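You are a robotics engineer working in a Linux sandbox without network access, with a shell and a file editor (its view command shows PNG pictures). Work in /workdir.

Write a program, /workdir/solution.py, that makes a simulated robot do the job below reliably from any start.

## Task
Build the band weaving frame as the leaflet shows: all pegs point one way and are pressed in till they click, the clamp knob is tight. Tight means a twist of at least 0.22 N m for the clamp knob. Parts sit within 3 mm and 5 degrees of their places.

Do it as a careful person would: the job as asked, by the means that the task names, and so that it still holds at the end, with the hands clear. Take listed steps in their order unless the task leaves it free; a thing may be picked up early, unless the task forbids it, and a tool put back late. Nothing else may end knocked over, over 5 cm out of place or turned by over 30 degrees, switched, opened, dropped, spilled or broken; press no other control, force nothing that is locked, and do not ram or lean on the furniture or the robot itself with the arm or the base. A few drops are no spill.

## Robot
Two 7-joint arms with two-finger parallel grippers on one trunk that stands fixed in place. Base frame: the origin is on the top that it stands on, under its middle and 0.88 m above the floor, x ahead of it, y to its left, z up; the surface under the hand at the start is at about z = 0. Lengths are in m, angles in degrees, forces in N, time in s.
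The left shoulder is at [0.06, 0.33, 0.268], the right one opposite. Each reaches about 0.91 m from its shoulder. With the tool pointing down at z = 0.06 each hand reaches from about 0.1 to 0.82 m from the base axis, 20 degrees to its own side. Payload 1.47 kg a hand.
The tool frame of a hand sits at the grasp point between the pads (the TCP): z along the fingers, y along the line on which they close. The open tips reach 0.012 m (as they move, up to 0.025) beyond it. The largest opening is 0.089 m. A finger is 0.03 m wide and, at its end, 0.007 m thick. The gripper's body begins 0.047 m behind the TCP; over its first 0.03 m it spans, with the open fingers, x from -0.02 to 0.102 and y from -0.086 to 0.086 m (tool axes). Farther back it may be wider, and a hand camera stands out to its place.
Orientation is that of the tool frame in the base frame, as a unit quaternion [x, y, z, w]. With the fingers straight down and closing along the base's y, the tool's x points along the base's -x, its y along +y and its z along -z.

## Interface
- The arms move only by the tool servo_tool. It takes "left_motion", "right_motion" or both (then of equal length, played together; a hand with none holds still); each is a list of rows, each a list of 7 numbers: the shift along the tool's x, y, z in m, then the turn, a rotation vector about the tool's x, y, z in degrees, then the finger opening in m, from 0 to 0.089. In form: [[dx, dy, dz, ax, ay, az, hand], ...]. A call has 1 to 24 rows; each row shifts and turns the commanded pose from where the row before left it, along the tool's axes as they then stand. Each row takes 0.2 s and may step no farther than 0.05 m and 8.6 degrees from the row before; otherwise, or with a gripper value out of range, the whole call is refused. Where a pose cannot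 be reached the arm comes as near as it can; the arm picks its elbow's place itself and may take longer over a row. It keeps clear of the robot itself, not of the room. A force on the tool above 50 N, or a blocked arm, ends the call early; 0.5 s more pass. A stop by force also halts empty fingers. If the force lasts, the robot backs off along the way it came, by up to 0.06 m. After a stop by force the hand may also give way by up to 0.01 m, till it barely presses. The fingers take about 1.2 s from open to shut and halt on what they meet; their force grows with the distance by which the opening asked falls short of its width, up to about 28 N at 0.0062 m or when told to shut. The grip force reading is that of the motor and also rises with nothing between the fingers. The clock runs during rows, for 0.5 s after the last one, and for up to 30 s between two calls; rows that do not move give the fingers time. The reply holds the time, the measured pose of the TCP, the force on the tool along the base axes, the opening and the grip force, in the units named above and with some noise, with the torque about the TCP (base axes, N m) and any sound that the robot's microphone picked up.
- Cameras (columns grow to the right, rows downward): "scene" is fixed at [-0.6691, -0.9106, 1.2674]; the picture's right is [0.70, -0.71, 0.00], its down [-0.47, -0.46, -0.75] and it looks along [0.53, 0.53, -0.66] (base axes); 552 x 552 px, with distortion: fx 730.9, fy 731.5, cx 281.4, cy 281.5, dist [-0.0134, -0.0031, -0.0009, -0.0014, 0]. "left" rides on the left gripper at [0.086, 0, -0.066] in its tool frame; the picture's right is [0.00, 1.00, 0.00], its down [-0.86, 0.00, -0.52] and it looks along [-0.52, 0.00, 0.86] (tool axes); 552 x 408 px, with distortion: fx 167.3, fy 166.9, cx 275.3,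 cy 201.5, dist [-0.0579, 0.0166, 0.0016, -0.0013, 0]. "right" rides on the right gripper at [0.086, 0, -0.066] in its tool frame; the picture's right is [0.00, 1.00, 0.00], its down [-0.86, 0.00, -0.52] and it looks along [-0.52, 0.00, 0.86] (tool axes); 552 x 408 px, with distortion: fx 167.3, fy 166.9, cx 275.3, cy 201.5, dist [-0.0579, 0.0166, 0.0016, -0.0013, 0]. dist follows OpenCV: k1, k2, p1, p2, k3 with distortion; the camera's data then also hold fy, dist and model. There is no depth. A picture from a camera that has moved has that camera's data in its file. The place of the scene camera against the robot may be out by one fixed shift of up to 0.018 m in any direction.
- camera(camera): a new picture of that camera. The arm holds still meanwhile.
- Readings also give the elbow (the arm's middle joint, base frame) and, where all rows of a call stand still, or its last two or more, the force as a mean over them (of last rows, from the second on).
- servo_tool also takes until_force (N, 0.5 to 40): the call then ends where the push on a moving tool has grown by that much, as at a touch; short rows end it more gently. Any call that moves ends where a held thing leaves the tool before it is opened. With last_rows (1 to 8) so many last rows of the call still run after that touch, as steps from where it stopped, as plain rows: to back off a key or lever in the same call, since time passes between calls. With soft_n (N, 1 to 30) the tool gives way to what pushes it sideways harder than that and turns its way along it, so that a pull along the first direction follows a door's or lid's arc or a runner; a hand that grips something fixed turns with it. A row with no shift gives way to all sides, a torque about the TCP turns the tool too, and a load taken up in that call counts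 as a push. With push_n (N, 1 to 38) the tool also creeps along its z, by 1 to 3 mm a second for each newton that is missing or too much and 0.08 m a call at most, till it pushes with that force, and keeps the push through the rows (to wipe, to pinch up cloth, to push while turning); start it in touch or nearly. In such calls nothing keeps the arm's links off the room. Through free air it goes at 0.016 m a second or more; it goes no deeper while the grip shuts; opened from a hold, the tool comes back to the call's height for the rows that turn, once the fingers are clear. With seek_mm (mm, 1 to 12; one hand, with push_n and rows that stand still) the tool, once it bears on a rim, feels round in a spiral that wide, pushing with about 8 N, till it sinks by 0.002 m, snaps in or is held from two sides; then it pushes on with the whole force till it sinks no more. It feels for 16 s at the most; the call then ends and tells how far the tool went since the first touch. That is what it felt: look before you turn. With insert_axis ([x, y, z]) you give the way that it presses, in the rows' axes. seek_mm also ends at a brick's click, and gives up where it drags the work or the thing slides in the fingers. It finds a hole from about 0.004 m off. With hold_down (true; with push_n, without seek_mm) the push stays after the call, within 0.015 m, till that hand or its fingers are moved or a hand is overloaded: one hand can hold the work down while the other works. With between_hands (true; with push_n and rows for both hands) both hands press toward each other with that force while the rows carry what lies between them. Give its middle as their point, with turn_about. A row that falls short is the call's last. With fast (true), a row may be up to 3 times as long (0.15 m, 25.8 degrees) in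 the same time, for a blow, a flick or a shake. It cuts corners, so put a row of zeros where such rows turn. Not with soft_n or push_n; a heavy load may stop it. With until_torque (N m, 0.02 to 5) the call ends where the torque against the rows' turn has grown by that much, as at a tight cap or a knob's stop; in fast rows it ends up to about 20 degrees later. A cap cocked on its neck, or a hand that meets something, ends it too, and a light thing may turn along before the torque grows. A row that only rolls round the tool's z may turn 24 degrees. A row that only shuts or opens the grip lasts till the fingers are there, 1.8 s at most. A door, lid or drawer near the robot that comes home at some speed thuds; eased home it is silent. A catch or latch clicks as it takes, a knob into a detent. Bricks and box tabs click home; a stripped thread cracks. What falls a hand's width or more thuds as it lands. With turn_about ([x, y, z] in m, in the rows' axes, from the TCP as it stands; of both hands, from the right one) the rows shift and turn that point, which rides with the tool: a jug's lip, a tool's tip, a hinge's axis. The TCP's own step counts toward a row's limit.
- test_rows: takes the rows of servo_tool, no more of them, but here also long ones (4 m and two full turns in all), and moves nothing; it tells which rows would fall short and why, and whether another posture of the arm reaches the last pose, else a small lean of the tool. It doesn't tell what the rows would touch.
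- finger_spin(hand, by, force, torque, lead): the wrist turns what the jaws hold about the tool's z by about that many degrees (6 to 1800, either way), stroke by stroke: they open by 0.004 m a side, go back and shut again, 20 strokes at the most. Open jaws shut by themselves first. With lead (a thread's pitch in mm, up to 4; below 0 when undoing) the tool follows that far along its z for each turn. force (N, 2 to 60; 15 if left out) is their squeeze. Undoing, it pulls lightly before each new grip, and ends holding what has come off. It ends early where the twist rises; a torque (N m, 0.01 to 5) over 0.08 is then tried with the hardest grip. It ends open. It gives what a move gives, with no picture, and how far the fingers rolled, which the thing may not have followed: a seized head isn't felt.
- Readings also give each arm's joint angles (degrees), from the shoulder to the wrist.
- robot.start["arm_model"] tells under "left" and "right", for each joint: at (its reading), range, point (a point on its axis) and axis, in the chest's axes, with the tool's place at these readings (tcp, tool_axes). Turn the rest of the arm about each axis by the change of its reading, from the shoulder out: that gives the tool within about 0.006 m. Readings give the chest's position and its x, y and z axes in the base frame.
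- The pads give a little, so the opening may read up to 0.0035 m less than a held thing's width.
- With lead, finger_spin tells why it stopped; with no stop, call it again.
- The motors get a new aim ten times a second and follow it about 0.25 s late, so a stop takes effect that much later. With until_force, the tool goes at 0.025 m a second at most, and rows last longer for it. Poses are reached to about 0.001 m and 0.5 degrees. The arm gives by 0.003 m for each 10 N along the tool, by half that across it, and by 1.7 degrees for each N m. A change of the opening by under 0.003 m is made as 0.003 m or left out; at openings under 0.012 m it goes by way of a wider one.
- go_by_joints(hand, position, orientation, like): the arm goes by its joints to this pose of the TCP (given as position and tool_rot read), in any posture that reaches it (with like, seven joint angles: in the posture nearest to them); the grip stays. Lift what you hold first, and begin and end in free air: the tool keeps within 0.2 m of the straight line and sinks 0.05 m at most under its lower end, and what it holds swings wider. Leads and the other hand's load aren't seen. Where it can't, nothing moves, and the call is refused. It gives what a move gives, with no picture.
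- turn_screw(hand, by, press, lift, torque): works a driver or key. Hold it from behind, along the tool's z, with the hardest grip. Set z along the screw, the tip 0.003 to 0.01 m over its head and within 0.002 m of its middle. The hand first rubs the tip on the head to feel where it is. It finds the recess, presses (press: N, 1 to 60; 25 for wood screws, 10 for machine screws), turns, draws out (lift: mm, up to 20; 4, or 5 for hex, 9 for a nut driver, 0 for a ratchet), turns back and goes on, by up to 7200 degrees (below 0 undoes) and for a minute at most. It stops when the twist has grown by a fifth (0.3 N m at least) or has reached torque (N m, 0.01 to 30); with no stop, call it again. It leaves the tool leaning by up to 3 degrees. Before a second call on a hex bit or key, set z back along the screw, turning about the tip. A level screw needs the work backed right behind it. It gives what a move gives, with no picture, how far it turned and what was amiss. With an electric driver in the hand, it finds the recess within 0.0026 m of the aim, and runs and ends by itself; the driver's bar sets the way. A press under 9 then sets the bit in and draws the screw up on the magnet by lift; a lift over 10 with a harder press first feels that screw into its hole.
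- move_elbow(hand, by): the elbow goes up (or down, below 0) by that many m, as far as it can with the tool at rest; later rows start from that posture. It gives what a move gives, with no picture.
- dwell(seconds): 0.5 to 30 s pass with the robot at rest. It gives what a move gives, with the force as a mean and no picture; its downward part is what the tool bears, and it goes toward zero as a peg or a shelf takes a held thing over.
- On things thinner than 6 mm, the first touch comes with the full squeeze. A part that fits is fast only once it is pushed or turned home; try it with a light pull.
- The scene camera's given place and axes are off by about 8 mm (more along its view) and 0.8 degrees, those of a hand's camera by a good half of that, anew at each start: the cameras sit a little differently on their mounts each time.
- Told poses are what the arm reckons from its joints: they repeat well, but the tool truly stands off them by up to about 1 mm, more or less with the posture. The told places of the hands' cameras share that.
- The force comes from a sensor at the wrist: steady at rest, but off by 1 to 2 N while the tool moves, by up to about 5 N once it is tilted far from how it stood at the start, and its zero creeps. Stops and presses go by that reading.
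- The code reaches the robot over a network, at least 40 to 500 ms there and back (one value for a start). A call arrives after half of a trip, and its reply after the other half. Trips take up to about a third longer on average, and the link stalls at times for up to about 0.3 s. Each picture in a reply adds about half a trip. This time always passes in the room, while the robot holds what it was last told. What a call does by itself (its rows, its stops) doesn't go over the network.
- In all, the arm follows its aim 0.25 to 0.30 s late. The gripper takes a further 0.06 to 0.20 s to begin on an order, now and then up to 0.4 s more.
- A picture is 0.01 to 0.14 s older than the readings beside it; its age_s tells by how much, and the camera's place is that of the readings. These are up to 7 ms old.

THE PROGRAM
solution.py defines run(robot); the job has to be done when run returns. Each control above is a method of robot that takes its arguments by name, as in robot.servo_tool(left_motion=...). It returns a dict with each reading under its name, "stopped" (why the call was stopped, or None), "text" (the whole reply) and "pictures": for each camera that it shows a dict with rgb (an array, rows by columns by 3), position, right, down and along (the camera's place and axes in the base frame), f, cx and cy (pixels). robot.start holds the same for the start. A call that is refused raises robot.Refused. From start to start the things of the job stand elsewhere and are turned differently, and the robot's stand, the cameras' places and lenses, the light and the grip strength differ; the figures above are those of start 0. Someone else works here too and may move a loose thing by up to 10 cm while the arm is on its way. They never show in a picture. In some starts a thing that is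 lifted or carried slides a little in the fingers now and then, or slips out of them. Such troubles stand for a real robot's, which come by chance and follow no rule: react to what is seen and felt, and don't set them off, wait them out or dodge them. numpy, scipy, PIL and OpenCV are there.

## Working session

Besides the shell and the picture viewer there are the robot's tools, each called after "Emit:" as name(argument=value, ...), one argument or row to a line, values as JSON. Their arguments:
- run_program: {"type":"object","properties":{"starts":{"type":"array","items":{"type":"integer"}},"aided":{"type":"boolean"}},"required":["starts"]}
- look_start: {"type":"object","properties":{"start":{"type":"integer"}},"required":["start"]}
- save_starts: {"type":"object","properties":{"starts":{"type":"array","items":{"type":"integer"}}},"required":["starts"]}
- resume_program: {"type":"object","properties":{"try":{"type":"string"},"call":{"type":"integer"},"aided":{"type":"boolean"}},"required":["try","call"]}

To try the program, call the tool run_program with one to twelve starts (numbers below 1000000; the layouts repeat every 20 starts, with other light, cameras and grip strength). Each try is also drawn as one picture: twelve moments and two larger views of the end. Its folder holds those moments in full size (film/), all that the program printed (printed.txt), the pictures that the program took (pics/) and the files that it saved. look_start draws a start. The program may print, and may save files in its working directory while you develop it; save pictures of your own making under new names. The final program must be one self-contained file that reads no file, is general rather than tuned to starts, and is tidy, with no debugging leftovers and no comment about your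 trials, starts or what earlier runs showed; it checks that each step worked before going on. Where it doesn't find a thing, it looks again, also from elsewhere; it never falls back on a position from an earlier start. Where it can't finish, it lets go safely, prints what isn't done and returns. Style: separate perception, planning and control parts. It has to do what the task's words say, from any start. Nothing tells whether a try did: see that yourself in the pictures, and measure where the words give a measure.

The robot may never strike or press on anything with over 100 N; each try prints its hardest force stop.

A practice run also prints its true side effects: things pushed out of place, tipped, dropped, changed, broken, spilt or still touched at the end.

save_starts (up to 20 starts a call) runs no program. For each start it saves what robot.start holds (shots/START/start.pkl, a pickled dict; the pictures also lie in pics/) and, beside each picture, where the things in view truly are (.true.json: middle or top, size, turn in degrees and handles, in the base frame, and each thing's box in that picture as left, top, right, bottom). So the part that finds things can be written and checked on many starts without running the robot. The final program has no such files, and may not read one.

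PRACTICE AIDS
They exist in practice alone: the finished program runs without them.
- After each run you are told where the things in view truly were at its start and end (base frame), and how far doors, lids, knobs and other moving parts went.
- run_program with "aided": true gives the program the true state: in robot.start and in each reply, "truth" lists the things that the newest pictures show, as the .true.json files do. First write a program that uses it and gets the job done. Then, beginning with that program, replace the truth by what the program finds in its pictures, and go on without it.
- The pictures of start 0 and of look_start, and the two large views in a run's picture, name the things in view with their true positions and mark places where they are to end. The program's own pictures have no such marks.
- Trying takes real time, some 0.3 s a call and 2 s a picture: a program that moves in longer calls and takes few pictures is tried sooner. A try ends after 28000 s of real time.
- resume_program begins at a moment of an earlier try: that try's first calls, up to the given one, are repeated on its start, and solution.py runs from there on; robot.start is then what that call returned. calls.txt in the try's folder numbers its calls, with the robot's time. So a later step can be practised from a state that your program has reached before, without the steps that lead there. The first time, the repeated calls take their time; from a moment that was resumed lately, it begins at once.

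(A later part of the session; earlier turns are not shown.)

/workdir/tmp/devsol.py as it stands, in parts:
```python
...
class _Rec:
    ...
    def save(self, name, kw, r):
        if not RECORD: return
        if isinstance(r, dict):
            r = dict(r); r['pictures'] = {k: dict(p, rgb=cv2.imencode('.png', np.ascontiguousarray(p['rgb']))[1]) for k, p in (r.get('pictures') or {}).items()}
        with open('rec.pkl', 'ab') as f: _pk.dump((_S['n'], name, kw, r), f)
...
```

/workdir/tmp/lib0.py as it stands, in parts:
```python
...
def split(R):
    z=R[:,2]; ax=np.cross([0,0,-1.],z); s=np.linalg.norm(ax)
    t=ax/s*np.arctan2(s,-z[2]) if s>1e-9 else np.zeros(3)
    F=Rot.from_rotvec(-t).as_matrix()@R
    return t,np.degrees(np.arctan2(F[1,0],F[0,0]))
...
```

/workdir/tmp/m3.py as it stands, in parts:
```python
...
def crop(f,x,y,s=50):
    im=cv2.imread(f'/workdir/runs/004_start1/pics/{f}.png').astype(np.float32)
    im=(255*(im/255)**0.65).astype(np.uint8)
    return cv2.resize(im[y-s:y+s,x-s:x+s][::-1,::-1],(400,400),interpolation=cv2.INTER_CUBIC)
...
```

Emit:
run_program(
  starts=[100,101,102,103,104,105,106,107,108,109],
  aided=false,
)

```text
start 100: the program ran to its end; ended at 1701 s after 1006 calls; force stops 0; side effects: none; picture: runs/043_start100/film.png
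truly, at the start (base frame, m): weaving frame base middle [0.266, -0.122, 0.053], turned 118.0 degrees; short frame post middle [0.244, -0.336, 0.01], turned -86.0 degrees; tall frame post middle [0.242, -0.415, 0.01], turned -99.0 degrees; tension block middle [0.319, 0.11, 0.027], turned -74.0 degrees; brass washer middle [0.21, 0.17, 0.019], turned -90.0 degrees; warp peg middle [0.221, 0.321, 0.024], turned -90.0 degrees; dark heddle peg middle [0.221, 0.275, 0.024], turned -90.0 degrees; warp peg middle [0.221, 0.229, 0.024], turned -90.0 degrees; warp peg middle [0.341, 0.321, 0.024], turned -90.0 degrees; warp peg middle [0.341, 0.275, 0.024], turned -90.0 degrees; warp peg middle [0.341, 0.229, 0.024], turned -90.0 degrees; warp peg middle [0.341, 0.183, 0.024], turned -90.0 degrees; clamp knob middle [0.21, 0.1, 0.018], turned -90.0 degrees; weaving frame leaflet middle [0.53, -0.055, 0.133], turned -90.0 degrees; mount board card middle [0.45, 0.32, 0.002], turned -90.0 degrees; paste pot middle [0.51, 0.2, 0.015], turned -90.0 degrees
truly, at the end (base frame, m): weaving frame base middle [0.302, -0.122, 0.053], turned 90.0 degrees; short frame post middle [0.261, -0.141, 0.119], turned 90.0 degrees; tall frame post middle [0.262, -0.006, 0.137], turned 90.0 degrees; tension block middle [0.291, -0.247, 0.066], turned 90.0 degrees; brass washer middle [0.259, -0.246, 0.086], turned -81.0 degrees; warp peg middle [0.307, -0.006, 0.221], turned 89.0 degrees; dark heddle peg middle [0.305, -0.141, 0.136], turned 89.0 degrees; warp peg middle [0.307, -0.006, 0.175], turned 89.0 degrees; warp peg middle [0.306, -0.006, 0.129], turned 89.0 degrees; warp peg middle [0.304, -0.141, 0.086], turned 89.0 degrees; warp peg middle [0.306, -0.141, 0.186], turned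 89.0 degrees; warp peg middle [0.304, -0.006, 0.083], turned 89.0 degrees; clamp knob middle [0.259, -0.246, 0.098], turned -162.0 degrees; kitchen scale tare button middle [0.214, -0.625, 0.019], slid to -0.0 (shut 0.0, open 0.002); rubber stamp middle [0.12, 0.51, 0.039], turned -90.0 degrees; bag sealer plug middle [0.393, -0.77, 0.085], turned -90.0 degrees
truly, parts that move: card embosser crank turns from 0 (shut) to 360 (open) degrees: 0 at the start, 0 to 0 on the way, 0 at the end; mailing carton front flap turns from 0 (shut) to 170 (open) degrees: 100 at the start, 100 to 100 on the way, 100 at the end; stapler arm turns from 0 (shut) to 9 (open) degrees: -0 at the start, -0 to -0 on the way, -0 at the end; gummed tape dispenser lever turns from 0 (shut) to 65 (open) degrees: -0 at the start, -0 to -0 on the way, -0 at the end; kitchen scale tare button slides from 0 (shut) to 2 (open) mm: -0 at the start, -0 to -0 on the way, -0 at the end
the clamp knob: the clamp knob is not where it was
The frame is built.

start 101: the program ran to its end; ended at 1724 s after 1029 calls; force stops 0; side effects: none; picture: runs/043_start101/film.png
truly, at the start (base frame, m): weaving frame base middle [0.28, -0.025, 0.053], turned 82.0 degrees; short frame post middle [0.208, -0.236, 0.01], turned -83.0 degrees; tall frame post middle [0.275, -0.324, 0.01], turned -81.0 degrees; tension block middle [0.314, 0.215, 0.031], turned -89.0 degrees; brass washer middle [0.2, 0.274, 0.019], turned -89.0 degrees; warp peg middle [0.209, 0.425, 0.024], turned -89.0 degrees; dark heddle peg middle [0.209, 0.379, 0.024], turned -89.0 degrees; warp peg middle [0.21, 0.333, 0.024], turned -89.0 degrees; warp peg middle [0.329, 0.426, 0.024], turned -89.0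 degrees; warp peg middle [0.329, 0.38, 0.024], turned -89.0 degrees; warp peg middle [0.33, 0.334, 0.024], turned -89.0 degrees; warp peg middle [0.331, 0.288, 0.024], turned -89.0 degrees; clamp knob middle [0.201, 0.204, 0.018], turned -89.0 degrees; stapler arm middle [0.252, 0.497, 0.041], turned to -0.0 degrees (shut 0.0, open 9.0); stapler middle [0.251, 0.497, 0.016], turned -8.0 degrees; weaving frame leaflet middle [0.53, 0.045, 0.133], turned -90.0 degrees
truly, at the end (base frame, m): weaving frame base middle [0.31, -0.02, 0.053], turned 100.0 degrees; short frame post middle [0.273, -0.047, 0.119], turned 100.0 degrees; tall frame post middle [0.251, 0.086, 0.137], turned 100.0 degrees; tension block middle [0.321, -0.146, 0.066], turned 99.0 degrees; brass washer middle [0.289, -0.151, 0.086], turned -142.0 degrees; warp peg middle [0.294, 0.094, 0.175], turned 99.0 degrees; dark heddle peg middle [0.316, -0.04, 0.136], turned 100.0 degrees; warp peg middle [0.295, 0.094, 0.221], turned 99.0 degrees; warp peg middle [0.294, 0.093, 0.129], turned 99.0 degrees; warp peg middle [0.317, -0.04, 0.186], turned 99.0 degrees; warp peg middle [0.293, 0.093, 0.083], turned 99.0 degrees; warp peg middle [0.315, -0.04, 0.086], turned 99.0 degrees; clamp knob middle [0.289, -0.151, 0.098], turned -155.0 degrees; bag sealer plug middle [0.393, -0.67, 0.085], turned -90.0 degrees; stapler arm middle [0.252, 0.497, 0.041], turned to -0.0 degrees (shut 0.0, open 9.0); rubber stamp middle [0.12, 0.61, 0.039], turned -90.0 degrees
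truly, parts that move: stapler arm turns from 0 (shut) to 9 (open) degrees: -0 at the start, -0 to -0 on the way, -0 at the end; gummed tape dispenser lever turns from 0 (shut) to 65 (open) degrees: -0 at the start, -0 to -0 on the way, -0 at the end; kitchen scale tare button slides from 0 (shut) to 2 (open) mm: -0 at the start, -0 to -0 on the way, -0 at the end; bag sealer arm turns from 20 (shut) to 0 (open) degrees: 20 at the start, 20 to 20 on the way, 20 at the end
the short post: the base is not where it was
the washer: the tray is not where it was
The frame is built.

start 102: the program ran to its end; ended at 2032 s after 1030 calls; force stops 0; side effects: none; picture: runs/043_start102/film.png
truly, at the start (base frame, m): weaving frame base middle [0.3, 0.075, 0.053], turned -103.0 degrees; short frame post middle [0.231, -0.134, 0.01], turned -92.0 degrees; tall frame post middle [0.237, -0.216, 0.01], turned -94.0 degrees; tension block middle [0.315, 0.324, 0.031], turned -85.0 degrees; brass washer middle [0.196, 0.373, 0.019], turned -85.0 degrees; warp peg middle [0.194, 0.524, 0.024], turned -85.0 degrees; dark heddle peg middle [0.198, 0.479, 0.024], turned -85.0 degrees; warp peg middle [0.202, 0.433, 0.024], turned -85.0 degrees; warp peg middle [0.313, 0.536, 0.024], turned -85.0 degrees; warp peg middle [0.317, 0.49, 0.024], turned -85.0 degrees; warp peg middle [0.321, 0.444, 0.024], turned -85.0 degrees; warp peg middle [0.326, 0.398, 0.024], turned -85.0 degrees; clamp knob middle [0.203, 0.304, 0.018], turned -85.0 degrees; gummed tape dispenser lever middle [0.155, 0.872, 0.186], turned to -0.0 degrees (shut 0.0, open 65.0); weaving frame leaflet middle [0.53, 0.145, 0.133], turned -90.0 degrees; rubber stamp middle [0.12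, 0.71, 0.039], turned -90.0 degrees
truly, at the end (base frame, m): weaving frame base middle [0.313, 0.08, 0.053], turned 94.0 degrees; short frame post middle [0.274, 0.057, 0.119], turned 94.0 degrees; tall frame post middle [0.264, 0.192, 0.137], turned 94.0 degrees; tension block middle [0.312, -0.046, 0.066], turned 94.0 degrees; brass washer middle [0.28, -0.048, 0.086], turned -139.0 degrees; warp peg middle [0.307, 0.195, 0.129], turned 95.0 degrees; dark heddle peg middle [0.317, 0.061, 0.136], turned 95.0 degrees; warp peg middle [0.309, 0.195, 0.221], turned 94.0 degrees; warp peg middle [0.316, 0.06, 0.086], turned 95.0 degrees; warp peg middle [0.318, 0.061, 0.186], turned 94.0 degrees; warp peg middle [0.306, 0.195, 0.083], turned 95.0 degrees; warp peg middle [0.308, 0.195, 0.175], turned 94.0 degrees; clamp knob middle [0.28, -0.048, 0.098], turned -161.0 degrees; bag sealer arm middle [0.11, -0.784, 0.141], turned to 20.0 degrees (shut 20.0, open 0.0); gummed tape dispenser lever middle [0.155, 0.872, 0.186], turned to -0.0 degrees (shut 0.0, open 65.0); bag sealer plug middle [0.393, -0.57, 0.085], turned -90.0 degrees
truly, parts that move: gummed tape dispenser lever turns from 0 (shut) to 65 (open) degrees: -0 at the start, -0 to -0 on the way, -0 at the end; stapler arm turns from 0 (shut) to 9 (open) degrees: -0 at the start, -0 to -0 on the way, -0 at the end; kitchen scale tare button slides from 0 (shut) to 2 (open) mm: -0 at the start, -0 to -0 on the way, -0 at the end; bag sealer arm turns from 20 (shut) to 0 (open) degrees: 20 at the start, 20 to 20 on the way, 20 at the end; packing table top center drawer slides from 0 (shut) to 288 (open) mm: 0 at the start, 0 to 0 on the way, 0 at the end
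the tall post: the tall post does not go into its place
The frame is built.

start 103: the program ran to its end; ended at 1654 s after 870 calls; force stops 0; side effects: none; picture: runs/043_start103/film.png
truly, at the start (base frame, m): weaving frame base middle [0.32, 0.078, 0.053], turned -83.0 degrees; short frame post middle [0.244, -0.128, 0.01], turned -92.0 degrees; tall frame post middle [0.233, -0.215, 0.01], turned -99.0 degrees; tension block middle [0.314, 0.322, 0.031], turned -87.0 degrees; brass washer middle [0.197, 0.375, 0.019], turned -87.0 degrees; warp peg middle [0.2, 0.527, 0.024], turned -87.0 degrees; dark heddle peg middle [0.203, 0.481, 0.024], turned -87.0 degrees; warp peg middle [0.205, 0.435, 0.024], turned -87.0 degrees; warp peg middle [0.32, 0.533, 0.024], turned -87.0 degrees; warp peg middle [0.323, 0.487, 0.024], turned -87.0 degrees; warp peg middle [0.325, 0.441, 0.024], turned -87.0 degrees; warp peg middle [0.328, 0.395, 0.024], turned -87.0 degrees; clamp knob middle [0.201, 0.306, 0.018], turned -87.0 degrees; weaving frame leaflet middle [0.53, 0.145, 0.133], turned -90.0 degrees; gummed tape dispenser lever middle [0.155, 0.872, 0.186], turned to -0.0 degrees (shut 0.0, open 65.0); mailing carton front flap middle [0.679, -0.118, 0.139], turned to 100.0 degrees (shut 0.0, open 170.0)
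truly, at the end (base frame, m): weaving frame base middle [0.311, 0.082, 0.053], turned 99.0 degrees; short frame post middle [0.274, 0.056, 0.119], turned 99.0 degrees; tall frame post middle [0.252, 0.189, 0.137], turned 99.0 degrees; tension block middle [0.322, -0.042, 0.066], turned 100.0 degrees; brass washer middle [0.29, -0.048, 0.086], turned -162.0 degrees; warp peg middle [0.294, 0.196, 0.083], turned 100.0 degrees; dark heddle peg middle [0.317, 0.063, 0.136], turned 100.0 degrees; warp peg middle [0.296, 0.196, 0.221], turned 100.0 degrees; warp peg middle [0.318, 0.063, 0.186], turned 99.0 degrees; warp peg middle [0.316, 0.063, 0.086], turned 99.0 degrees; warp peg middle [0.295, 0.196, 0.129], turned 99.0 degrees; warp peg middle [0.295, 0.196, 0.175], turned 99.0 degrees; clamp knob middle [0.29, -0.048, 0.098], turned -150.0 degrees; bag sealer arm middle [0.11, -0.784, 0.141], turned to 20.0 degrees (shut 20.0, open 0.0); gummed tape dispenser lever middle [0.155, 0.872, 0.186], turned to -0.0 degrees (shut 0.0, open 65.0); stapler arm middle [0.203, 0.601, 0.041], turned to -0.0 degrees (shut 0.0, open 9.0)
truly, parts that move: gummed tape dispenser lever turns from 0 (shut) to 65 (open) degrees: -0 at the start, -0 to -0 on the way, -0 at the end; mailing carton front flap turns from 0 (shut) to 170 (open) degrees: 100 at the start, 100 to 100 on the way, 100 at the end; stapler arm turns from 0 (shut) to 9 (open) degrees: -0 at the start, -0 to -0 on the way, -0 at the end; kitchen scale tare button slides from 0 (shut) to 2 (open) mm: -0 at the start, -0 to -0 on the way, -0 at the end; bag sealer arm turns from 20 (shut) to 0 (open) degrees: 20 at the start, 20 to 20 on the way, 20 at the end; packing table top center drawer slides from 0 (shut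) to 288 (open) mm: 0 at the start, 0 to 0 on the way, 0 at the end
The frame is built.

start 104: the program ran to its end; ended at 1928 s after 939 calls; force stops 0; side effects: none; picture: runs/043_start104/film.png
truly, at the start (base frame, m): weaving frame base middle [0.249, 0.06, 0.053], turned 124.0 degrees; short frame post middle [0.199, -0.16, 0.01], turned 95.0 degrees; tall frame post middle [0.249, -0.233, 0.01], turned -96.0 degrees; tension block middle [0.314, 0.309, 0.031], turned -86.0 degrees; brass washer middle [0.197, 0.362, 0.019], turned -86.0 degrees; warp peg middle [0.199, 0.513, 0.024], turned -86.0 degrees; dark heddle peg middle [0.202, 0.467, 0.024], turned -86.0 degrees; warp peg middle [0.205, 0.421, 0.024], turned -86.0 degrees; warp peg middle [0.318, 0.521, 0.024], turned -86.0 degrees; warp peg middle [0.321, 0.475, 0.024], turned -86.0 degrees; warp peg middle [0.324, 0.429, 0.024], turned -86.0 degrees; warp peg middle [0.327, 0.383, 0.024], turned -86.0 degrees; clamp knob middle [0.202, 0.292, 0.018], turned -86.0 degrees; gummed tape dispenser lever middle [0.155, 0.872, 0.186], turned to -0.0 degrees (shut 0.0, open 65.0); weaving frame leaflet middle [0.53, 0.145, 0.133], turned -90.0 degrees; mailing carton front flap middle [0.685, -0.119, 0.139], turned to 100.0 degrees (shut 0.0, open 170.0)
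truly, at the end (base frame, m): weaving frame base middle [0.274, 0.072, 0.053], turned 99.0 degrees; short frame post middle [0.237, 0.046, 0.119], turned 99.0 degrees; tall frame post middle [0.218, 0.18, 0.137], turned 99.0 degrees; tension block middle [0.283, -0.052, 0.066], turned 99.0 degrees; brass washer middle [0.252, -0.058, 0.086], turned -149.0 degrees; warp peg middle [0.26, 0.186, 0.129], turned 99.0 degrees; dark heddle peg middle [0.28, 0.053, 0.136], turned 99.0 degrees; warp peg middle [0.262, 0.186, 0.221], turned 99.0 degrees; warp peg middle [0.279, 0.053, 0.086], turned 99.0 degrees; warp peg middle [0.281, 0.053, 0.186], turned 98.0 degrees; warp peg middle [0.259, 0.186, 0.083], turned 98.0 degrees; warp peg middle [0.261, 0.186, 0.175], turned 99.0 degrees; clamp knob middle [0.252, -0.058, 0.098], turned -167.0 degrees; bag sealer arm middle [0.11, -0.784, 0.141], turned to 20.0 degrees (shut 20.0, open 0.0); stapler arm middle [0.171, 0.6, 0.041], turned to -0.0 degrees (shut 0.0, open 9.0); bag sealer plug middle [0.393, -0.57, 0.085], turned -90.0 degrees
truly, parts that move: gummed tape dispenser lever turns from 0 (shut) to 65 (open) degrees: -0 at the start, -0 to -0 on the way, -0 at the end; mailing carton front flap turns from 0 (shut) to 170 (open) degrees: 100 at the start, 100 to 100 on the way, 100 at the end; stapler arm turns from 0 (shut) to 9 (open) degrees: -0 at the start, -0 to -0 on the way, -0 at the end; kitchen scale tare button slides from 0 (shut) to 2 (open) mm: -0 at the start, -0 to -0 on the way, -0 at the end; packing table top center drawer slides from 0 (shut) to 288 (open) mm: 0 at the start, 0 to 0 on the way, 0 at the end; bag sealer arm turns from 20 (shut) to 0 (open) degrees: 20 at the start, 20 to 20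 on the way, 20 at the end
peg 3 of the tall post: there is no room for a hand at the post
The frame is built.

start 105: the program ran to its end; ended at 1937 s after 1127 calls; force stops 0; side effects: none; picture: runs/043_start105/film.png
truly, at the start (base frame, m): weaving frame base middle [0.238, 0.122, 0.053], turned 4.0 degrees; short frame post middle [0.206, -0.124, 0.01], turned 106.0 degrees; tall frame post middle [0.172, -0.239, 0.01], turned -92.0 degrees; tension block middle [0.309, 0.317, 0.031], turned -82.0 degrees; brass washer middle [0.189, 0.361, 0.019], turned -82.0 degrees; warp peg middle [0.178, 0.512, 0.024], turned -82.0 degrees; dark heddle peg middle [0.185, 0.466, 0.024], turned -82.0 degrees; warp peg middle [0.191, 0.42, 0.024], turned -82.0 degrees; warp peg middle [0.297, 0.529, 0.024], turned -82.0 degrees; warp peg middle [0.303, 0.483, 0.024], turned -82.0 degrees; warp peg middle [0.31, 0.438, 0.024], turned -82.0 degrees; warp peg middle [0.316, 0.392, 0.024], turned -82.0 degrees; clamp knob middle [0.198, 0.291, 0.018], turned -82.0 degrees; gummed tape dispenser lever middle [0.155, 0.872, 0.186], turned to -0.0 degrees (shut 0.0, open 65.0); rubber stamp middle [0.12, 0.71, 0.039], turned -90.0 degrees; weaving frame leaflet middle [0.53, 0.145, 0.133], turned -90.0 degrees
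truly, at the end (base frame, m): weaving frame base middle [0.271, 0.091, 0.053], turned 99.0 degrees; short frame post middle [0.234, 0.065, 0.119], turned 99.0 degrees; tall frame post middle [0.213, 0.198, 0.137], turned 99.0 degrees; tension block middle [0.281, -0.034, 0.066], turned 99.0 degrees; warp peg middle [0.256, 0.205, 0.129], turned 99.0 degrees; dark heddle peg middle [0.278, 0.072, 0.136], turned 99.0 degrees; warp peg middle [0.258, 0.205, 0.221], turned 99.0 degrees; warp peg middle [0.276, 0.071, 0.086], turned 99.0 degrees; warp peg middle [0.278, 0.072, 0.186], turned 99.0 degrees; warp peg middle [0.255, 0.205, 0.083], turned 99.0 degrees; warp peg middle [0.257, 0.205, 0.175], turned 99.0 degrees; clamp knob middle [0.249, -0.039, 0.098], turned 120.0 degrees; bag sealer arm middle [0.11, -0.784, 0.141], turned to 20.0 degrees (shut 20.0, open 0.0); gummed tape dispenser lever middle [0.155, 0.872, 0.186], turned to -0.0 degrees (shut 0.0, open 65.0); bag sealer plug middle [0.393, -0.57, 0.085], turned -90.0 degrees; stapler arm middle [0.311, 0.609, 0.041], turned to -0.0 degrees (shut 0.0, open 9.0)
truly, parts that move: gummed tape dispenser lever turns from 0 (shut) to 65 (open) degrees: -0 at the start, -0 to -0 on the way, -0 at the end; stapler arm turns from 0 (shut) to 9 (open) degrees: -0 at the start, -0 to -0 on the way, -0 at the end; kitchen scale tare button slides from 0 (shut) to 2 (open) mm: -0 at the start, -0 to -0 on the way, -0 at the end; bag sealer arm turns from 20 (shut) to 0 (open) degrees: 20 at the start, 20 to 20 on the way, 20 at the end; packing table top center drawer slides from 0 (shut) to 288 (open) mm: 0 at the start, 0 to 0 on the way, 0 at the end; mailing carton front flap turns from 0 (shut) to 170 (open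) degrees: 100 at the start, 100 to 100 on the way, 100 at the end; card embosser crank turns from 0 (shut) to 360 (open) degrees: 0 at the start, 0 to 0 on the way, 0 at the end
the short post: the hand meets something on its way to the short post
the short post: the short post is not where it was
The frame is built.

start 106: the program ran to its end; ended at 1787 s after 1045 calls; force stops 0; side effects: none; picture: runs/043_start106/film.png
truly, at the start (base frame, m): weaving frame base middle [0.234, -0.124, 0.053], turned -80.0 degrees; short frame post middle [0.254, -0.342, 0.01], turned -94.0 degrees; tall frame post middle [0.264, -0.432, 0.01], turned -100.0 degrees; tension block middle [0.323, 0.11, 0.031], turned -90.0 degrees; brass washer middle [0.21, 0.17, 0.019], turned -90.0 degrees; warp peg middle [0.221, 0.321, 0.024], turned -90.0 degrees; dark heddle peg middle [0.221, 0.275, 0.024], turned -90.0 degrees; warp peg middle [0.221, 0.229, 0.024], turned -90.0 degrees; warp peg middle [0.341, 0.321, 0.024], turned -90.0 degrees; warp peg middle [0.341, 0.275, 0.024], turned -90.0 degrees; warp peg middle [0.341, 0.229, 0.024], turned -90.0 degrees; warp peg middle [0.341, 0.183, 0.024], turned -90.0 degrees; clamp knob middle [0.21, 0.1, 0.018], turned -90.0 degrees; weaving frame leaflet middle [0.53, -0.055, 0.133], turned -90.0 degrees; stapler arm middle [0.33, 0.411, 0.041], turned to -0.0 degrees (shut 0.0, open 9.0); mount board card middle [0.45, 0.32, 0.002], turned -90.0 degrees
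truly, at the end (base frame, m): weaving frame base middle [0.317, -0.125, 0.053], turned 101.0 degrees; short frame post middle [0.281, -0.152, 0.119], turned 101.0 degrees; tall frame post middle [0.256, -0.019, 0.137], turned 101.0 degrees; tension block middle [0.33, -0.249, 0.066], turned 101.0 degrees; warp peg middle [0.301, -0.011, 0.221], turned 100.0 degrees; dark heddle peg middle [0.324, -0.144, 0.136], turned 100.0 degrees; warp peg middle [0.299, -0.011, 0.129], turned 101.0 degrees; warp peg middle [0.323, -0.144, 0.086], turned 99.0 degrees; warp peg middle [0.325, -0.144, 0.186], turned 101.0 degrees; clamp knob middle [0.299, -0.255, 0.098], turned -120.0 degrees; kitchen scale tare button middle [0.214, -0.625, 0.019], slid to -0.0 (shut 0.0, open 0.002); rubber stamp middle [0.12, 0.51, 0.039], turned -90.0 degrees; bag sealer plug middle [0.393, -0.77, 0.085], turned -90.0 degrees; kitchen scale middle [0.3, -0.57, 0.009], turned -90.0 degrees; ink pad middle [0.3, 0.51, 0.008], turned -90.0 degrees; winding cone middle [0.515, -0.606, 0.099], turned -90.0 degrees
truly, parts that move: stapler arm turns from 0 (shut) to 9 (open) degrees: -0 at the start, -0 to -0 on the way, -0 at the end; mailing carton front flap turns from 0 (shut) to 170 (open) degrees: 100 at the start, 100 to 100 on the way, 100 at the end; mailing carton left flap turns from 0 (shut) to 170 (open) degrees: 110 at the start, 110 to 110 on the way, 110 at the end; gummed tape dispenser lever turns from 0 (shut) to 65 (open) degrees: -0 at the start, -0 to -0 on the way, -0 at the end; kitchen scale tare button slides from 0 (shut) to 2 (open) mm: -0 at the start, -0 to -0 on the way, -0 at the end
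peg 2 of the short post: the dark peg slipped out of the left hand
the tension block: the base is not where it was
The frame is built.

start 107: the program ran to its end; ended at 1568 s after 943 calls; force stops 0; side effects: none; picture: runs/043_start107/film.png
truly, at the start (base frame, m): weaving frame base middle [0.236, -0.036, 0.053], turned 162.0 degrees; short frame post middle [0.231, -0.229, 0.01], turned -106.0 degrees; tall frame post middle [0.258, -0.333, 0.01], turned -91.0 degrees; tension block middle [0.323, 0.21, 0.031], turned -90.0 degrees; brass washer middle [0.21, 0.27, 0.019], turned -90.0 degrees; warp peg middle [0.221, 0.421, 0.024], turned -90.0 degrees; dark heddle peg middle [0.221, 0.375, 0.024], turned -90.0 degrees; warp peg middle [0.221, 0.329, 0.024], turned -90.0 degrees; warp peg middle [0.341, 0.421, 0.024], turned -90.0 degrees; warp peg middle [0.341, 0.375, 0.024], turned -90.0 degrees; warp peg middle [0.341, 0.329, 0.024], turned -90.0 degrees; warp peg middle [0.341, 0.283, 0.024], turned -90.0 degrees; clamp knob middle [0.21, 0.2, 0.018], turned -90.0 degrees; weaving frame leaflet middle [0.53, 0.045, 0.133], turned -90.0 degrees; stapler arm middle [0.281, 0.484, 0.041], turned to -0.0 degrees (shut 0.0, open 9.0); gummed tape dispenser lever middle [0.155, 0.772, 0.186], turned to -0.0 degrees (shut 0.0, open 65.0)
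truly, at the end (base frame, m): weaving frame base middle [0.312, -0.029, 0.053], turned 100.0 degrees; short frame post middle [0.275, -0.056, 0.119], turned 100.0 degrees; tall frame post middle [0.252, 0.077, 0.137], turned 100.0 degrees; tension block middle [0.324, -0.154, 0.066], turned 100.0 degrees; brass washer middle [0.292, -0.159, 0.086], turned -116.0 degrees; warp peg middle [0.295, 0.085, 0.175], turned 100.0 degrees; dark heddle peg middle [0.318, -0.048, 0.136], turned 100.0 degrees; warp peg middle [0.296, 0.085, 0.221], turned 99.0 degrees; warp peg middle [0.294, 0.085, 0.129], turned 100.0 degrees; warp peg middle [0.319, -0.048, 0.186], turned 100.0 degrees; warp peg middle [0.294, 0.085, 0.083], turned 99.0 degrees; warp peg middle [0.317, -0.048, 0.086], turned 100.0 degrees; clamp knob middle [0.292, -0.16, 0.098], turned -151.0 degrees; bag sealer plug middle [0.393, -0.67, 0.085], turned -90.0 degrees; rubber stamp middle [0.12, 0.61, 0.039], turned -90.0 degrees; stapler arm middle [0.281, 0.484, 0.041], turned to -0.0 degrees (shut 0.0, open 9.0)
truly, parts that move: stapler arm turns from 0 (shut) to 9 (open) degrees: -0 at the start, -0 to -0 on the way, -0 at the end; gummed tape dispenser lever turns from 0 (shut) to 65 (open) degrees: -0 at the start, -0 to -0 on the way, -0 at the end; kitchen scale tare button slides from 0 (shut) to 2 (open) mm: -0 at the start, -0 to -0 on the way, -0 at the end; card embosser crank turns from 0 (shut) to 360 (open) degrees: 0 at the start, 0 to 0 on the way, 0 at the end; bag sealer arm turns from 20 (shut) to 0 (open) degrees: 20 at the start, 20 to 20 on the way, 20 at the end
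the tall post: the tall post is not where it was
The frame is built.

start 108: the program ran to its end; ended at 2822 s after 1525 calls; force stops 0; side effects: none; picture: runs/043_start108/film.png
truly, at the start (base frame, m): weaving frame base middle [0.248, 0.089, 0.053], turned 164.0 degrees; short frame post middle [0.173, -0.125, 0.01], turned -95.0 degrees; tall frame post middle [0.175, -0.23, 0.01], turned -102.0 degrees; tension block middle [0.323, 0.31, 0.031], turned -90.0 degrees; brass washer middle [0.21, 0.37, 0.019], turned -90.0 degrees; warp peg middle [0.221, 0.521, 0.024], turned -90.0 degrees; dark heddle peg middle [0.221, 0.475, 0.024], turned -90.0 degrees; warp peg middle [0.221, 0.429, 0.024], turned -90.0 degrees; warp peg middle [0.341, 0.521, 0.024], turned -90.0 degrees; warp peg middle [0.341, 0.475, 0.024], turned -90.0 degrees; warp peg middle [0.341, 0.429, 0.024], turned -90.0 degrees; warp peg middle [0.341, 0.383, 0.024], turned -90.0 degrees; clamp knob middle [0.21, 0.3, 0.018], turned -90.0 degrees; weaving frame leaflet middle [0.53, 0.145, 0.133], turned -90.0 degrees; gummed tape dispenser lever middle [0.155, 0.872, 0.186], turned to -0.0 degrees (shut 0.0, open 65.0); rubber stamp middle [0.12, 0.71, 0.039], turned -90.0 degrees
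truly, at the end (base frame, m): weaving frame base middle [0.321, 0.069, 0.053], turned 100.0 degrees; short frame post middle [0.284, 0.043, 0.119], turned 100.0 degrees; tall frame post middle [0.261, 0.176, 0.137], turned 100.0 degrees; tension block middle [0.333, -0.056, 0.066], turned 100.0 degrees; brass washer middle [0.301, -0.061, 0.086], turned -163.0 degrees; warp peg middle [0.303, 0.183, 0.129], turned 100.0 degrees; dark heddle peg middle [0.328, 0.05, 0.136], turned 100.0 degrees; warp peg middle [0.305, 0.183, 0.221], turned 100.0 degrees; warp peg middle [0.326, 0.05, 0.086], turned 100.0 degrees; warp peg middle [0.328, 0.051, 0.186], turned 100.0 degrees; warp peg middle [0.303, 0.183, 0.083], turned 100.0 degrees; warp peg middle [0.305, 0.183, 0.175], turned 100.0 degrees; clamp knob middle [0.301, -0.061, 0.098], turned -156.0 degrees; bag sealer arm middle [0.11, -0.784, 0.141], turned to 20.0 degrees (shut 20.0, open 0.0); bag sealer plug middle [0.393, -0.57, 0.085], turned -90.0 degrees; rubber stamp middle [0.12, 0.71, 0.039], turned -90.0 degrees
truly, parts that move: gummed tape dispenser lever turns from 0 (shut) to 65 (open) degrees: -0 at the start, -0 to -0 on the way, -0 at the end; stapler arm turns from 0 (shut) to 9 (open) degrees: -0 at the start, -0 to -0 on the way, -0 at the end; mailing carton front flap turns from 0 (shut) to 170 (open) degrees: 100 at the start, 100 to 100 on the way, 100 at the end; kitchen scale tare button slides from 0 (shut) to 2 (open) mm: -0 at the start, -0 to -0 on the way, -0 at the end; bag sealer arm turns from 20 (shut) to 0 (open) degrees: 20 at the start, 20 to 20 on the way, 20 at the end
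peg 1 of the short post: the peg has not clicked
the tension block: the tension block slipped out of the left hand
the tension block: a tension block is not to be seen
the tension block: a tension block is not to be seen
the tension block: the tension block is not where it was
the tension block: the tension block is not where it was
the tension block: the tension block is not where it was
The frame is built.

start 109: the program ran to its end; ended at 2164 s after 1149 calls; force stops 0; side effects: none; picture: runs/043_start109/film.png
truly, at the start (base frame, m): weaving frame base middle [0.263, -0.127, 0.053], turned -103.0 degrees; short frame post middle [0.254, -0.342, 0.01], turned -88.0 degrees; tall frame post middle [0.255, -0.426, 0.01], turned -80.0 degrees; tension block middle [0.323, 0.11, 0.031], turned -90.0 degrees; brass washer middle [0.21, 0.17, 0.019], turned -90.0 degrees; warp peg middle [0.221, 0.321, 0.024], turned -90.0 degrees; dark heddle peg middle [0.221, 0.275, 0.024], turned -90.0 degrees; warp peg middle [0.221, 0.229, 0.024], turned -90.0 degrees; warp peg middle [0.341, 0.321, 0.024], turned -90.0 degrees; warp peg middle [0.341, 0.275, 0.024], turned -90.0 degrees; warp peg middle [0.341, 0.229, 0.024], turned -90.0 degrees; warp peg middle [0.341, 0.183, 0.024], turned -90.0 degrees; clamp knob middle [0.21, 0.1, 0.018], turned -90.0 degrees; weaving frame leaflet middle [0.53, -0.055, 0.133], turned -90.0 degrees; mount board card middle [0.45, 0.32, 0.002], turned -90.0 degrees; weaving frame board middle [0.28, 0.205, 0.013], turned -90.0 degrees
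truly, at the end (base frame, m): weaving frame base middle [0.32, -0.119, 0.053], turned 89.0 degrees; short frame post middle [0.279, -0.139, 0.119], turned 89.0 degrees; tall frame post middle [0.281, -0.004, 0.137], turned 89.0 degrees; tension block middle [0.309, -0.244, 0.066], turned 90.0 degrees; brass washer middle [0.277, -0.244, 0.086], turned -123.0 degrees; warp peg middle [0.327, -0.004, 0.221], turned 89.0 degrees; dark heddle peg middle [0.323, -0.139, 0.136], turned 89.0 degrees; warp peg middle [0.325, -0.004, 0.175], turned 89.0 degrees; warp peg middle [0.324, -0.004, 0.129], turned 89.0 degrees; warp peg middle [0.322, -0.139, 0.086], turned 89.0 degrees; warp peg middle [0.323, -0.004, 0.083], turned 89.0 degrees; warp peg middle [0.324, -0.139, 0.186], turned 89.0 degrees; clamp knob middle [0.277, -0.244, 0.098], turned -131.0 degrees; kitchen scale tare button middle [0.214, -0.625, 0.019], slid to -0.0 (shut 0.0, open 0.002); rubber stamp middle [0.12, 0.51, 0.039], turned -90.0 degrees; bag sealer plug middle [0.393, -0.77, 0.085], turned -90.0 degrees
truly, parts that move: stapler arm turns from 0 (shut) to 9 (open) degrees: -0 at the start, -0 to -0 on the way, -0 at the end; gummed tape dispenser lever turns from 0 (shut) to 65 (open) degrees: -0 at the start, -0 to -0 on the way, -0 at the end; kitchen scale tare button slides from 0 (shut) to 2 (open) mm: -0 at the start, -0 to -0 on the way, -0 at the end; card embosser roller turns from 0 (shut) to 360 (open) degrees: 0 at the start, 0 to 0 on the way, 0 at the end; mailing carton front flap turns from 0 (shut) to 170 (open) degrees: 100 at the start, 100 to 100 on the way, 100 at the end
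the washer: the clamp knob is not where it was
The frame is built.
```

```bash
cd /workdir; ls runs | tail -15; cmp solution.py tmp/sol_043.py && echo same; wc solution.py
```

```text
038_start63
039_start67
040_start66
041_start67
042_start66
043_start100
043_start101
043_start102
043_start103
043_start104
043_start105
043_start106
043_start107
043_start108
043_start109
same
  2723  16035 135722 solution.py
```

View /workdir/runs/043_start105/film.png

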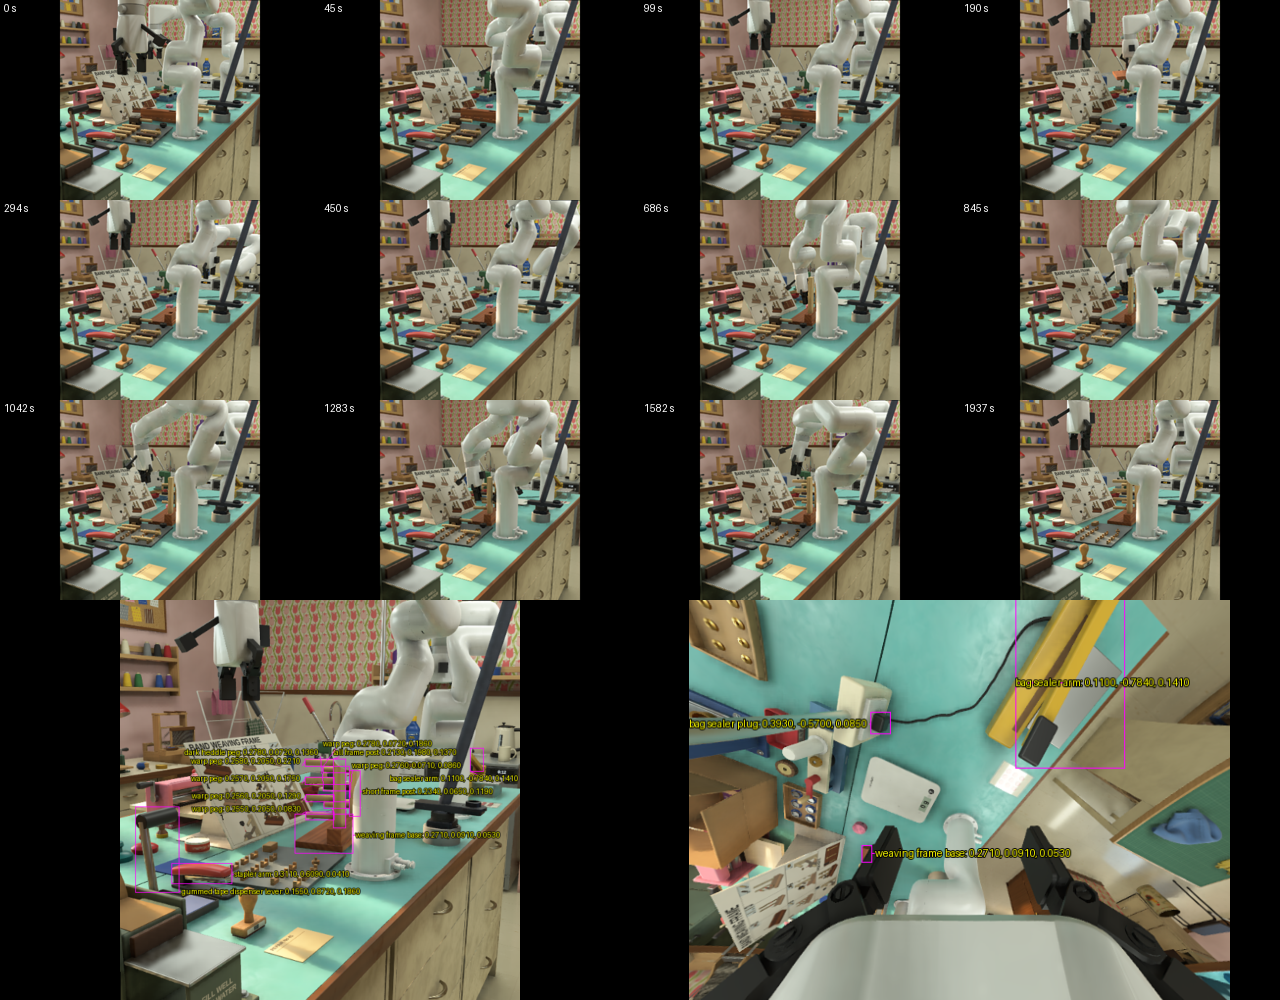

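View /workdir/runs/043_start106/film.png

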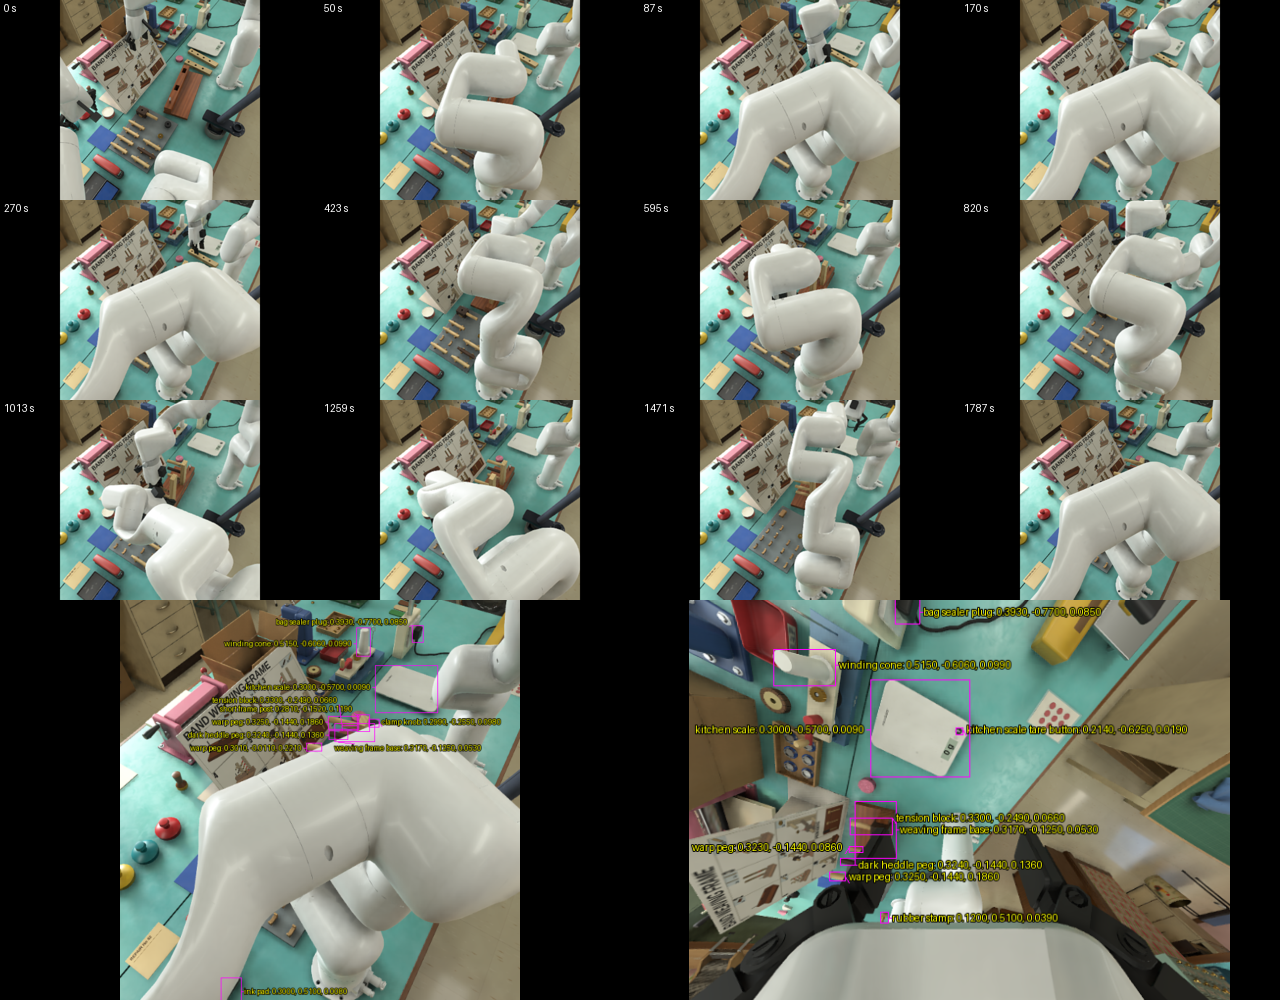

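```bash
cd /workdir; for s in 105 106 108; do echo == $s; ls runs/043_start$s/pics/*.png | tail -8; cat runs/043_start$s/printed.txt; tail -25 runs/043_start$s/calls.txt | cut -c1-200; done
```

```text
== 105
runs/043_start105/pics/865_left.png
runs/043_start105/pics/867_left.png
runs/043_start105/pics/885_left.png
runs/043_start105/pics/886_right.png
runs/043_start105/pics/938_left.png
runs/043_start105/pics/940_left.png
runs/043_start105/pics/956_left.png
runs/043_start105/pics/957_right.png
the short post: the hand meets something on its way to the short post
the short post: the short post is not where it was
The frame is built.
1103 1890.6 s servo_tool
1104 1892.3 s servo_tool
1105 1895.4 s servo_tool
1106 1897.3 s servo_tool
1107 1901.9 s servo_tool
1108 1903.6 s servo_tool
1109 1906.9 s servo_tool
1110 1908.8 s servo_tool
1111 1911.2 s servo_tool
1112 1913.1 s servo_tool
1113 1914.8 s servo_tool
1114 1915.9 s servo_tool
1115 1917.8 s servo_tool
1116 1918.7 s servo_tool
1117 1920.4 s servo_tool
1118 1923.1 s servo_tool
1119 1923.2 s camera
1120 1926.1 s servo_tool
1121 1927.2 s go_by_joints
1122 1928.9 s go_by_joints
1123 1929.0 s camera
1124 1931.4 s go_by_joints
1125 1932.8 s go_by_joints
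1126 1934.4 s go_by_joints
1127 1936.7 s go_by_joints
== 106
runs/043_start106/pics/941_left.png
runs/043_start106/pics/942_right.png
runs/043_start106/pics/949_left.png
runs/043_start106/pics/957_left.png
runs/043_start106/pics/959_left.png
runs/043_start106/pics/970_left.png
runs/043_start106/pics/989_left.png
runs/043_start106/pics/993_left.png
peg 2 of the short post: the dark peg slipped out of the left hand
the tension block: the base is not where it was
The frame is built.
1013 1741.8 s servo_tool
1014 1744.2 s servo_tool
1015 1747.5 s servo_tool
1016 1749.3 s servo_tool
1017 1754.0 s servo_tool
1018 1755.5 s servo_tool
1019 1758.8 s servo_tool
1020 1760.6 s servo_tool
1021 1761.6 s servo_tool
1022 1763.2 s servo_tool
1023 1764.0 s servo_tool
1024 1765.8 s servo_tool
1025 1767.6 s servo_tool
1026 1769.4 s servo_tool
1027 1772.8 s servo_tool
1028 1772.9 s camera
1029 1775.4 s servo_tool
1030 1776.9 s go_by_joints
1031 1776.9 s camera
1032 1779.3 s go_by_joints
1033 1781.4 s go_by_joints
1034 1782.8 s go_by_joints
1035 1784.1 s go_by_joints
1036 1785.4 s go_by_joints
1037 1786.9 s go_by_joints
== 108
runs/043_start108/pics/930_left.png
runs/043_start108/pics/936_left.png
runs/043_start108/pics/938_left.png
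runs/043_start108/pics/945_right.png
runs/043_start108/pics/951_right.png
runs/043_start108/pics/957_right.png
runs/043_start108/pics/991_right.png
runs/043_start108/pics/998_right.png
peg 1 of the short post: the peg has not clicked
the tension block: the tension block slipped out of the left hand
the tension block: a tension block is not to be seen
the tension block: a tension block is not to be seen
the tension block: the tension block is not where it was
the tension block: the tension block is not where it was
the tension block: the tension block is not where it was
The frame is built.
1493 2769.9 s servo_tool
1494 2775.5 s servo_tool
1495 2778.1 s servo_tool
1496 2781.4 s servo_tool
1497 2783.4 s servo_tool
1498 2788.1 s servo_tool
1499 2789.9 s servo_tool
1500 2793.1 s servo_tool
1501 2795.0 s servo_tool
1502 2796.6 s servo_tool
1503 2798.5 s servo_tool
1504 2799.6 s servo_tool
1505 2800.8 s servo_tool
1506 2802.7 s servo_tool
1507 2803.8 s servo_tool
1508 2805.6 s servo_tool
1509 2808.3 s servo_tool
1510 2808.6 s camera
1511 2811.3 s servo_tool
1512 2812.5 s go_by_joints
1513 2814.3 s go_by_joints
1514 2814.5 s camera
1515 2817.7 s go_by_joints
1516 2819.4 s go_by_joints
1517 2821.9 s go_by_joints
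```

```bash
cd /workdir; for s in 105 106 108; do echo == $s; ls runs/043_start$s/pics/*.png | xargs -n1 basename | sort -n | tail -14 | tr '\n' ' '; echo; done
python3 - <<'E'
from PIL import Image
import glob,os
rows=[]
for s in (105,106,108):
    fs=sorted(glob.glob(f'runs/043_start{s}/pics/*.png'),key=lambda f:int(os.path.basename(f).split('_')[0]))[-3:]
    rows.append([Image.open(f).convert('RGB') for f in fs])
W=Image.new('RGB',(552*3,408*3))
for i,r in enumerate(rows):
    for j,im in enumerate(r): W.paste(im.crop((0,0,552,408)),(552*j,408*i))
W.save('tmp/last043.png')
E
```

```text
== 105
1046_left.png 1058_left.png 1060_left.png 1070_left.png 1087_left.png 1090_left.png 1095_left.png 1097_left.png 1108_left.png 1130_left.png 1133_left.png 1136_left.png 1186_left.png 1190_left.png 
== 106
949_left.png 957_left.png 959_left.png 970_left.png 989_left.png 993_left.png 1000_left.png 1002_left.png 1014_left.png 1037_left.png 1045_left.png 1050_left.png 1100_left.png 1103_left.png 
== 108
1422_left.png 1431_left.png 1433_left.png 1443_left.png 1492_left.png 1495_left.png 1502_left.png 1504_left.png 1515_left.png 1535_left.png 1538_left.png 1541_left.png 1594_left.png 1598_left.png 
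```

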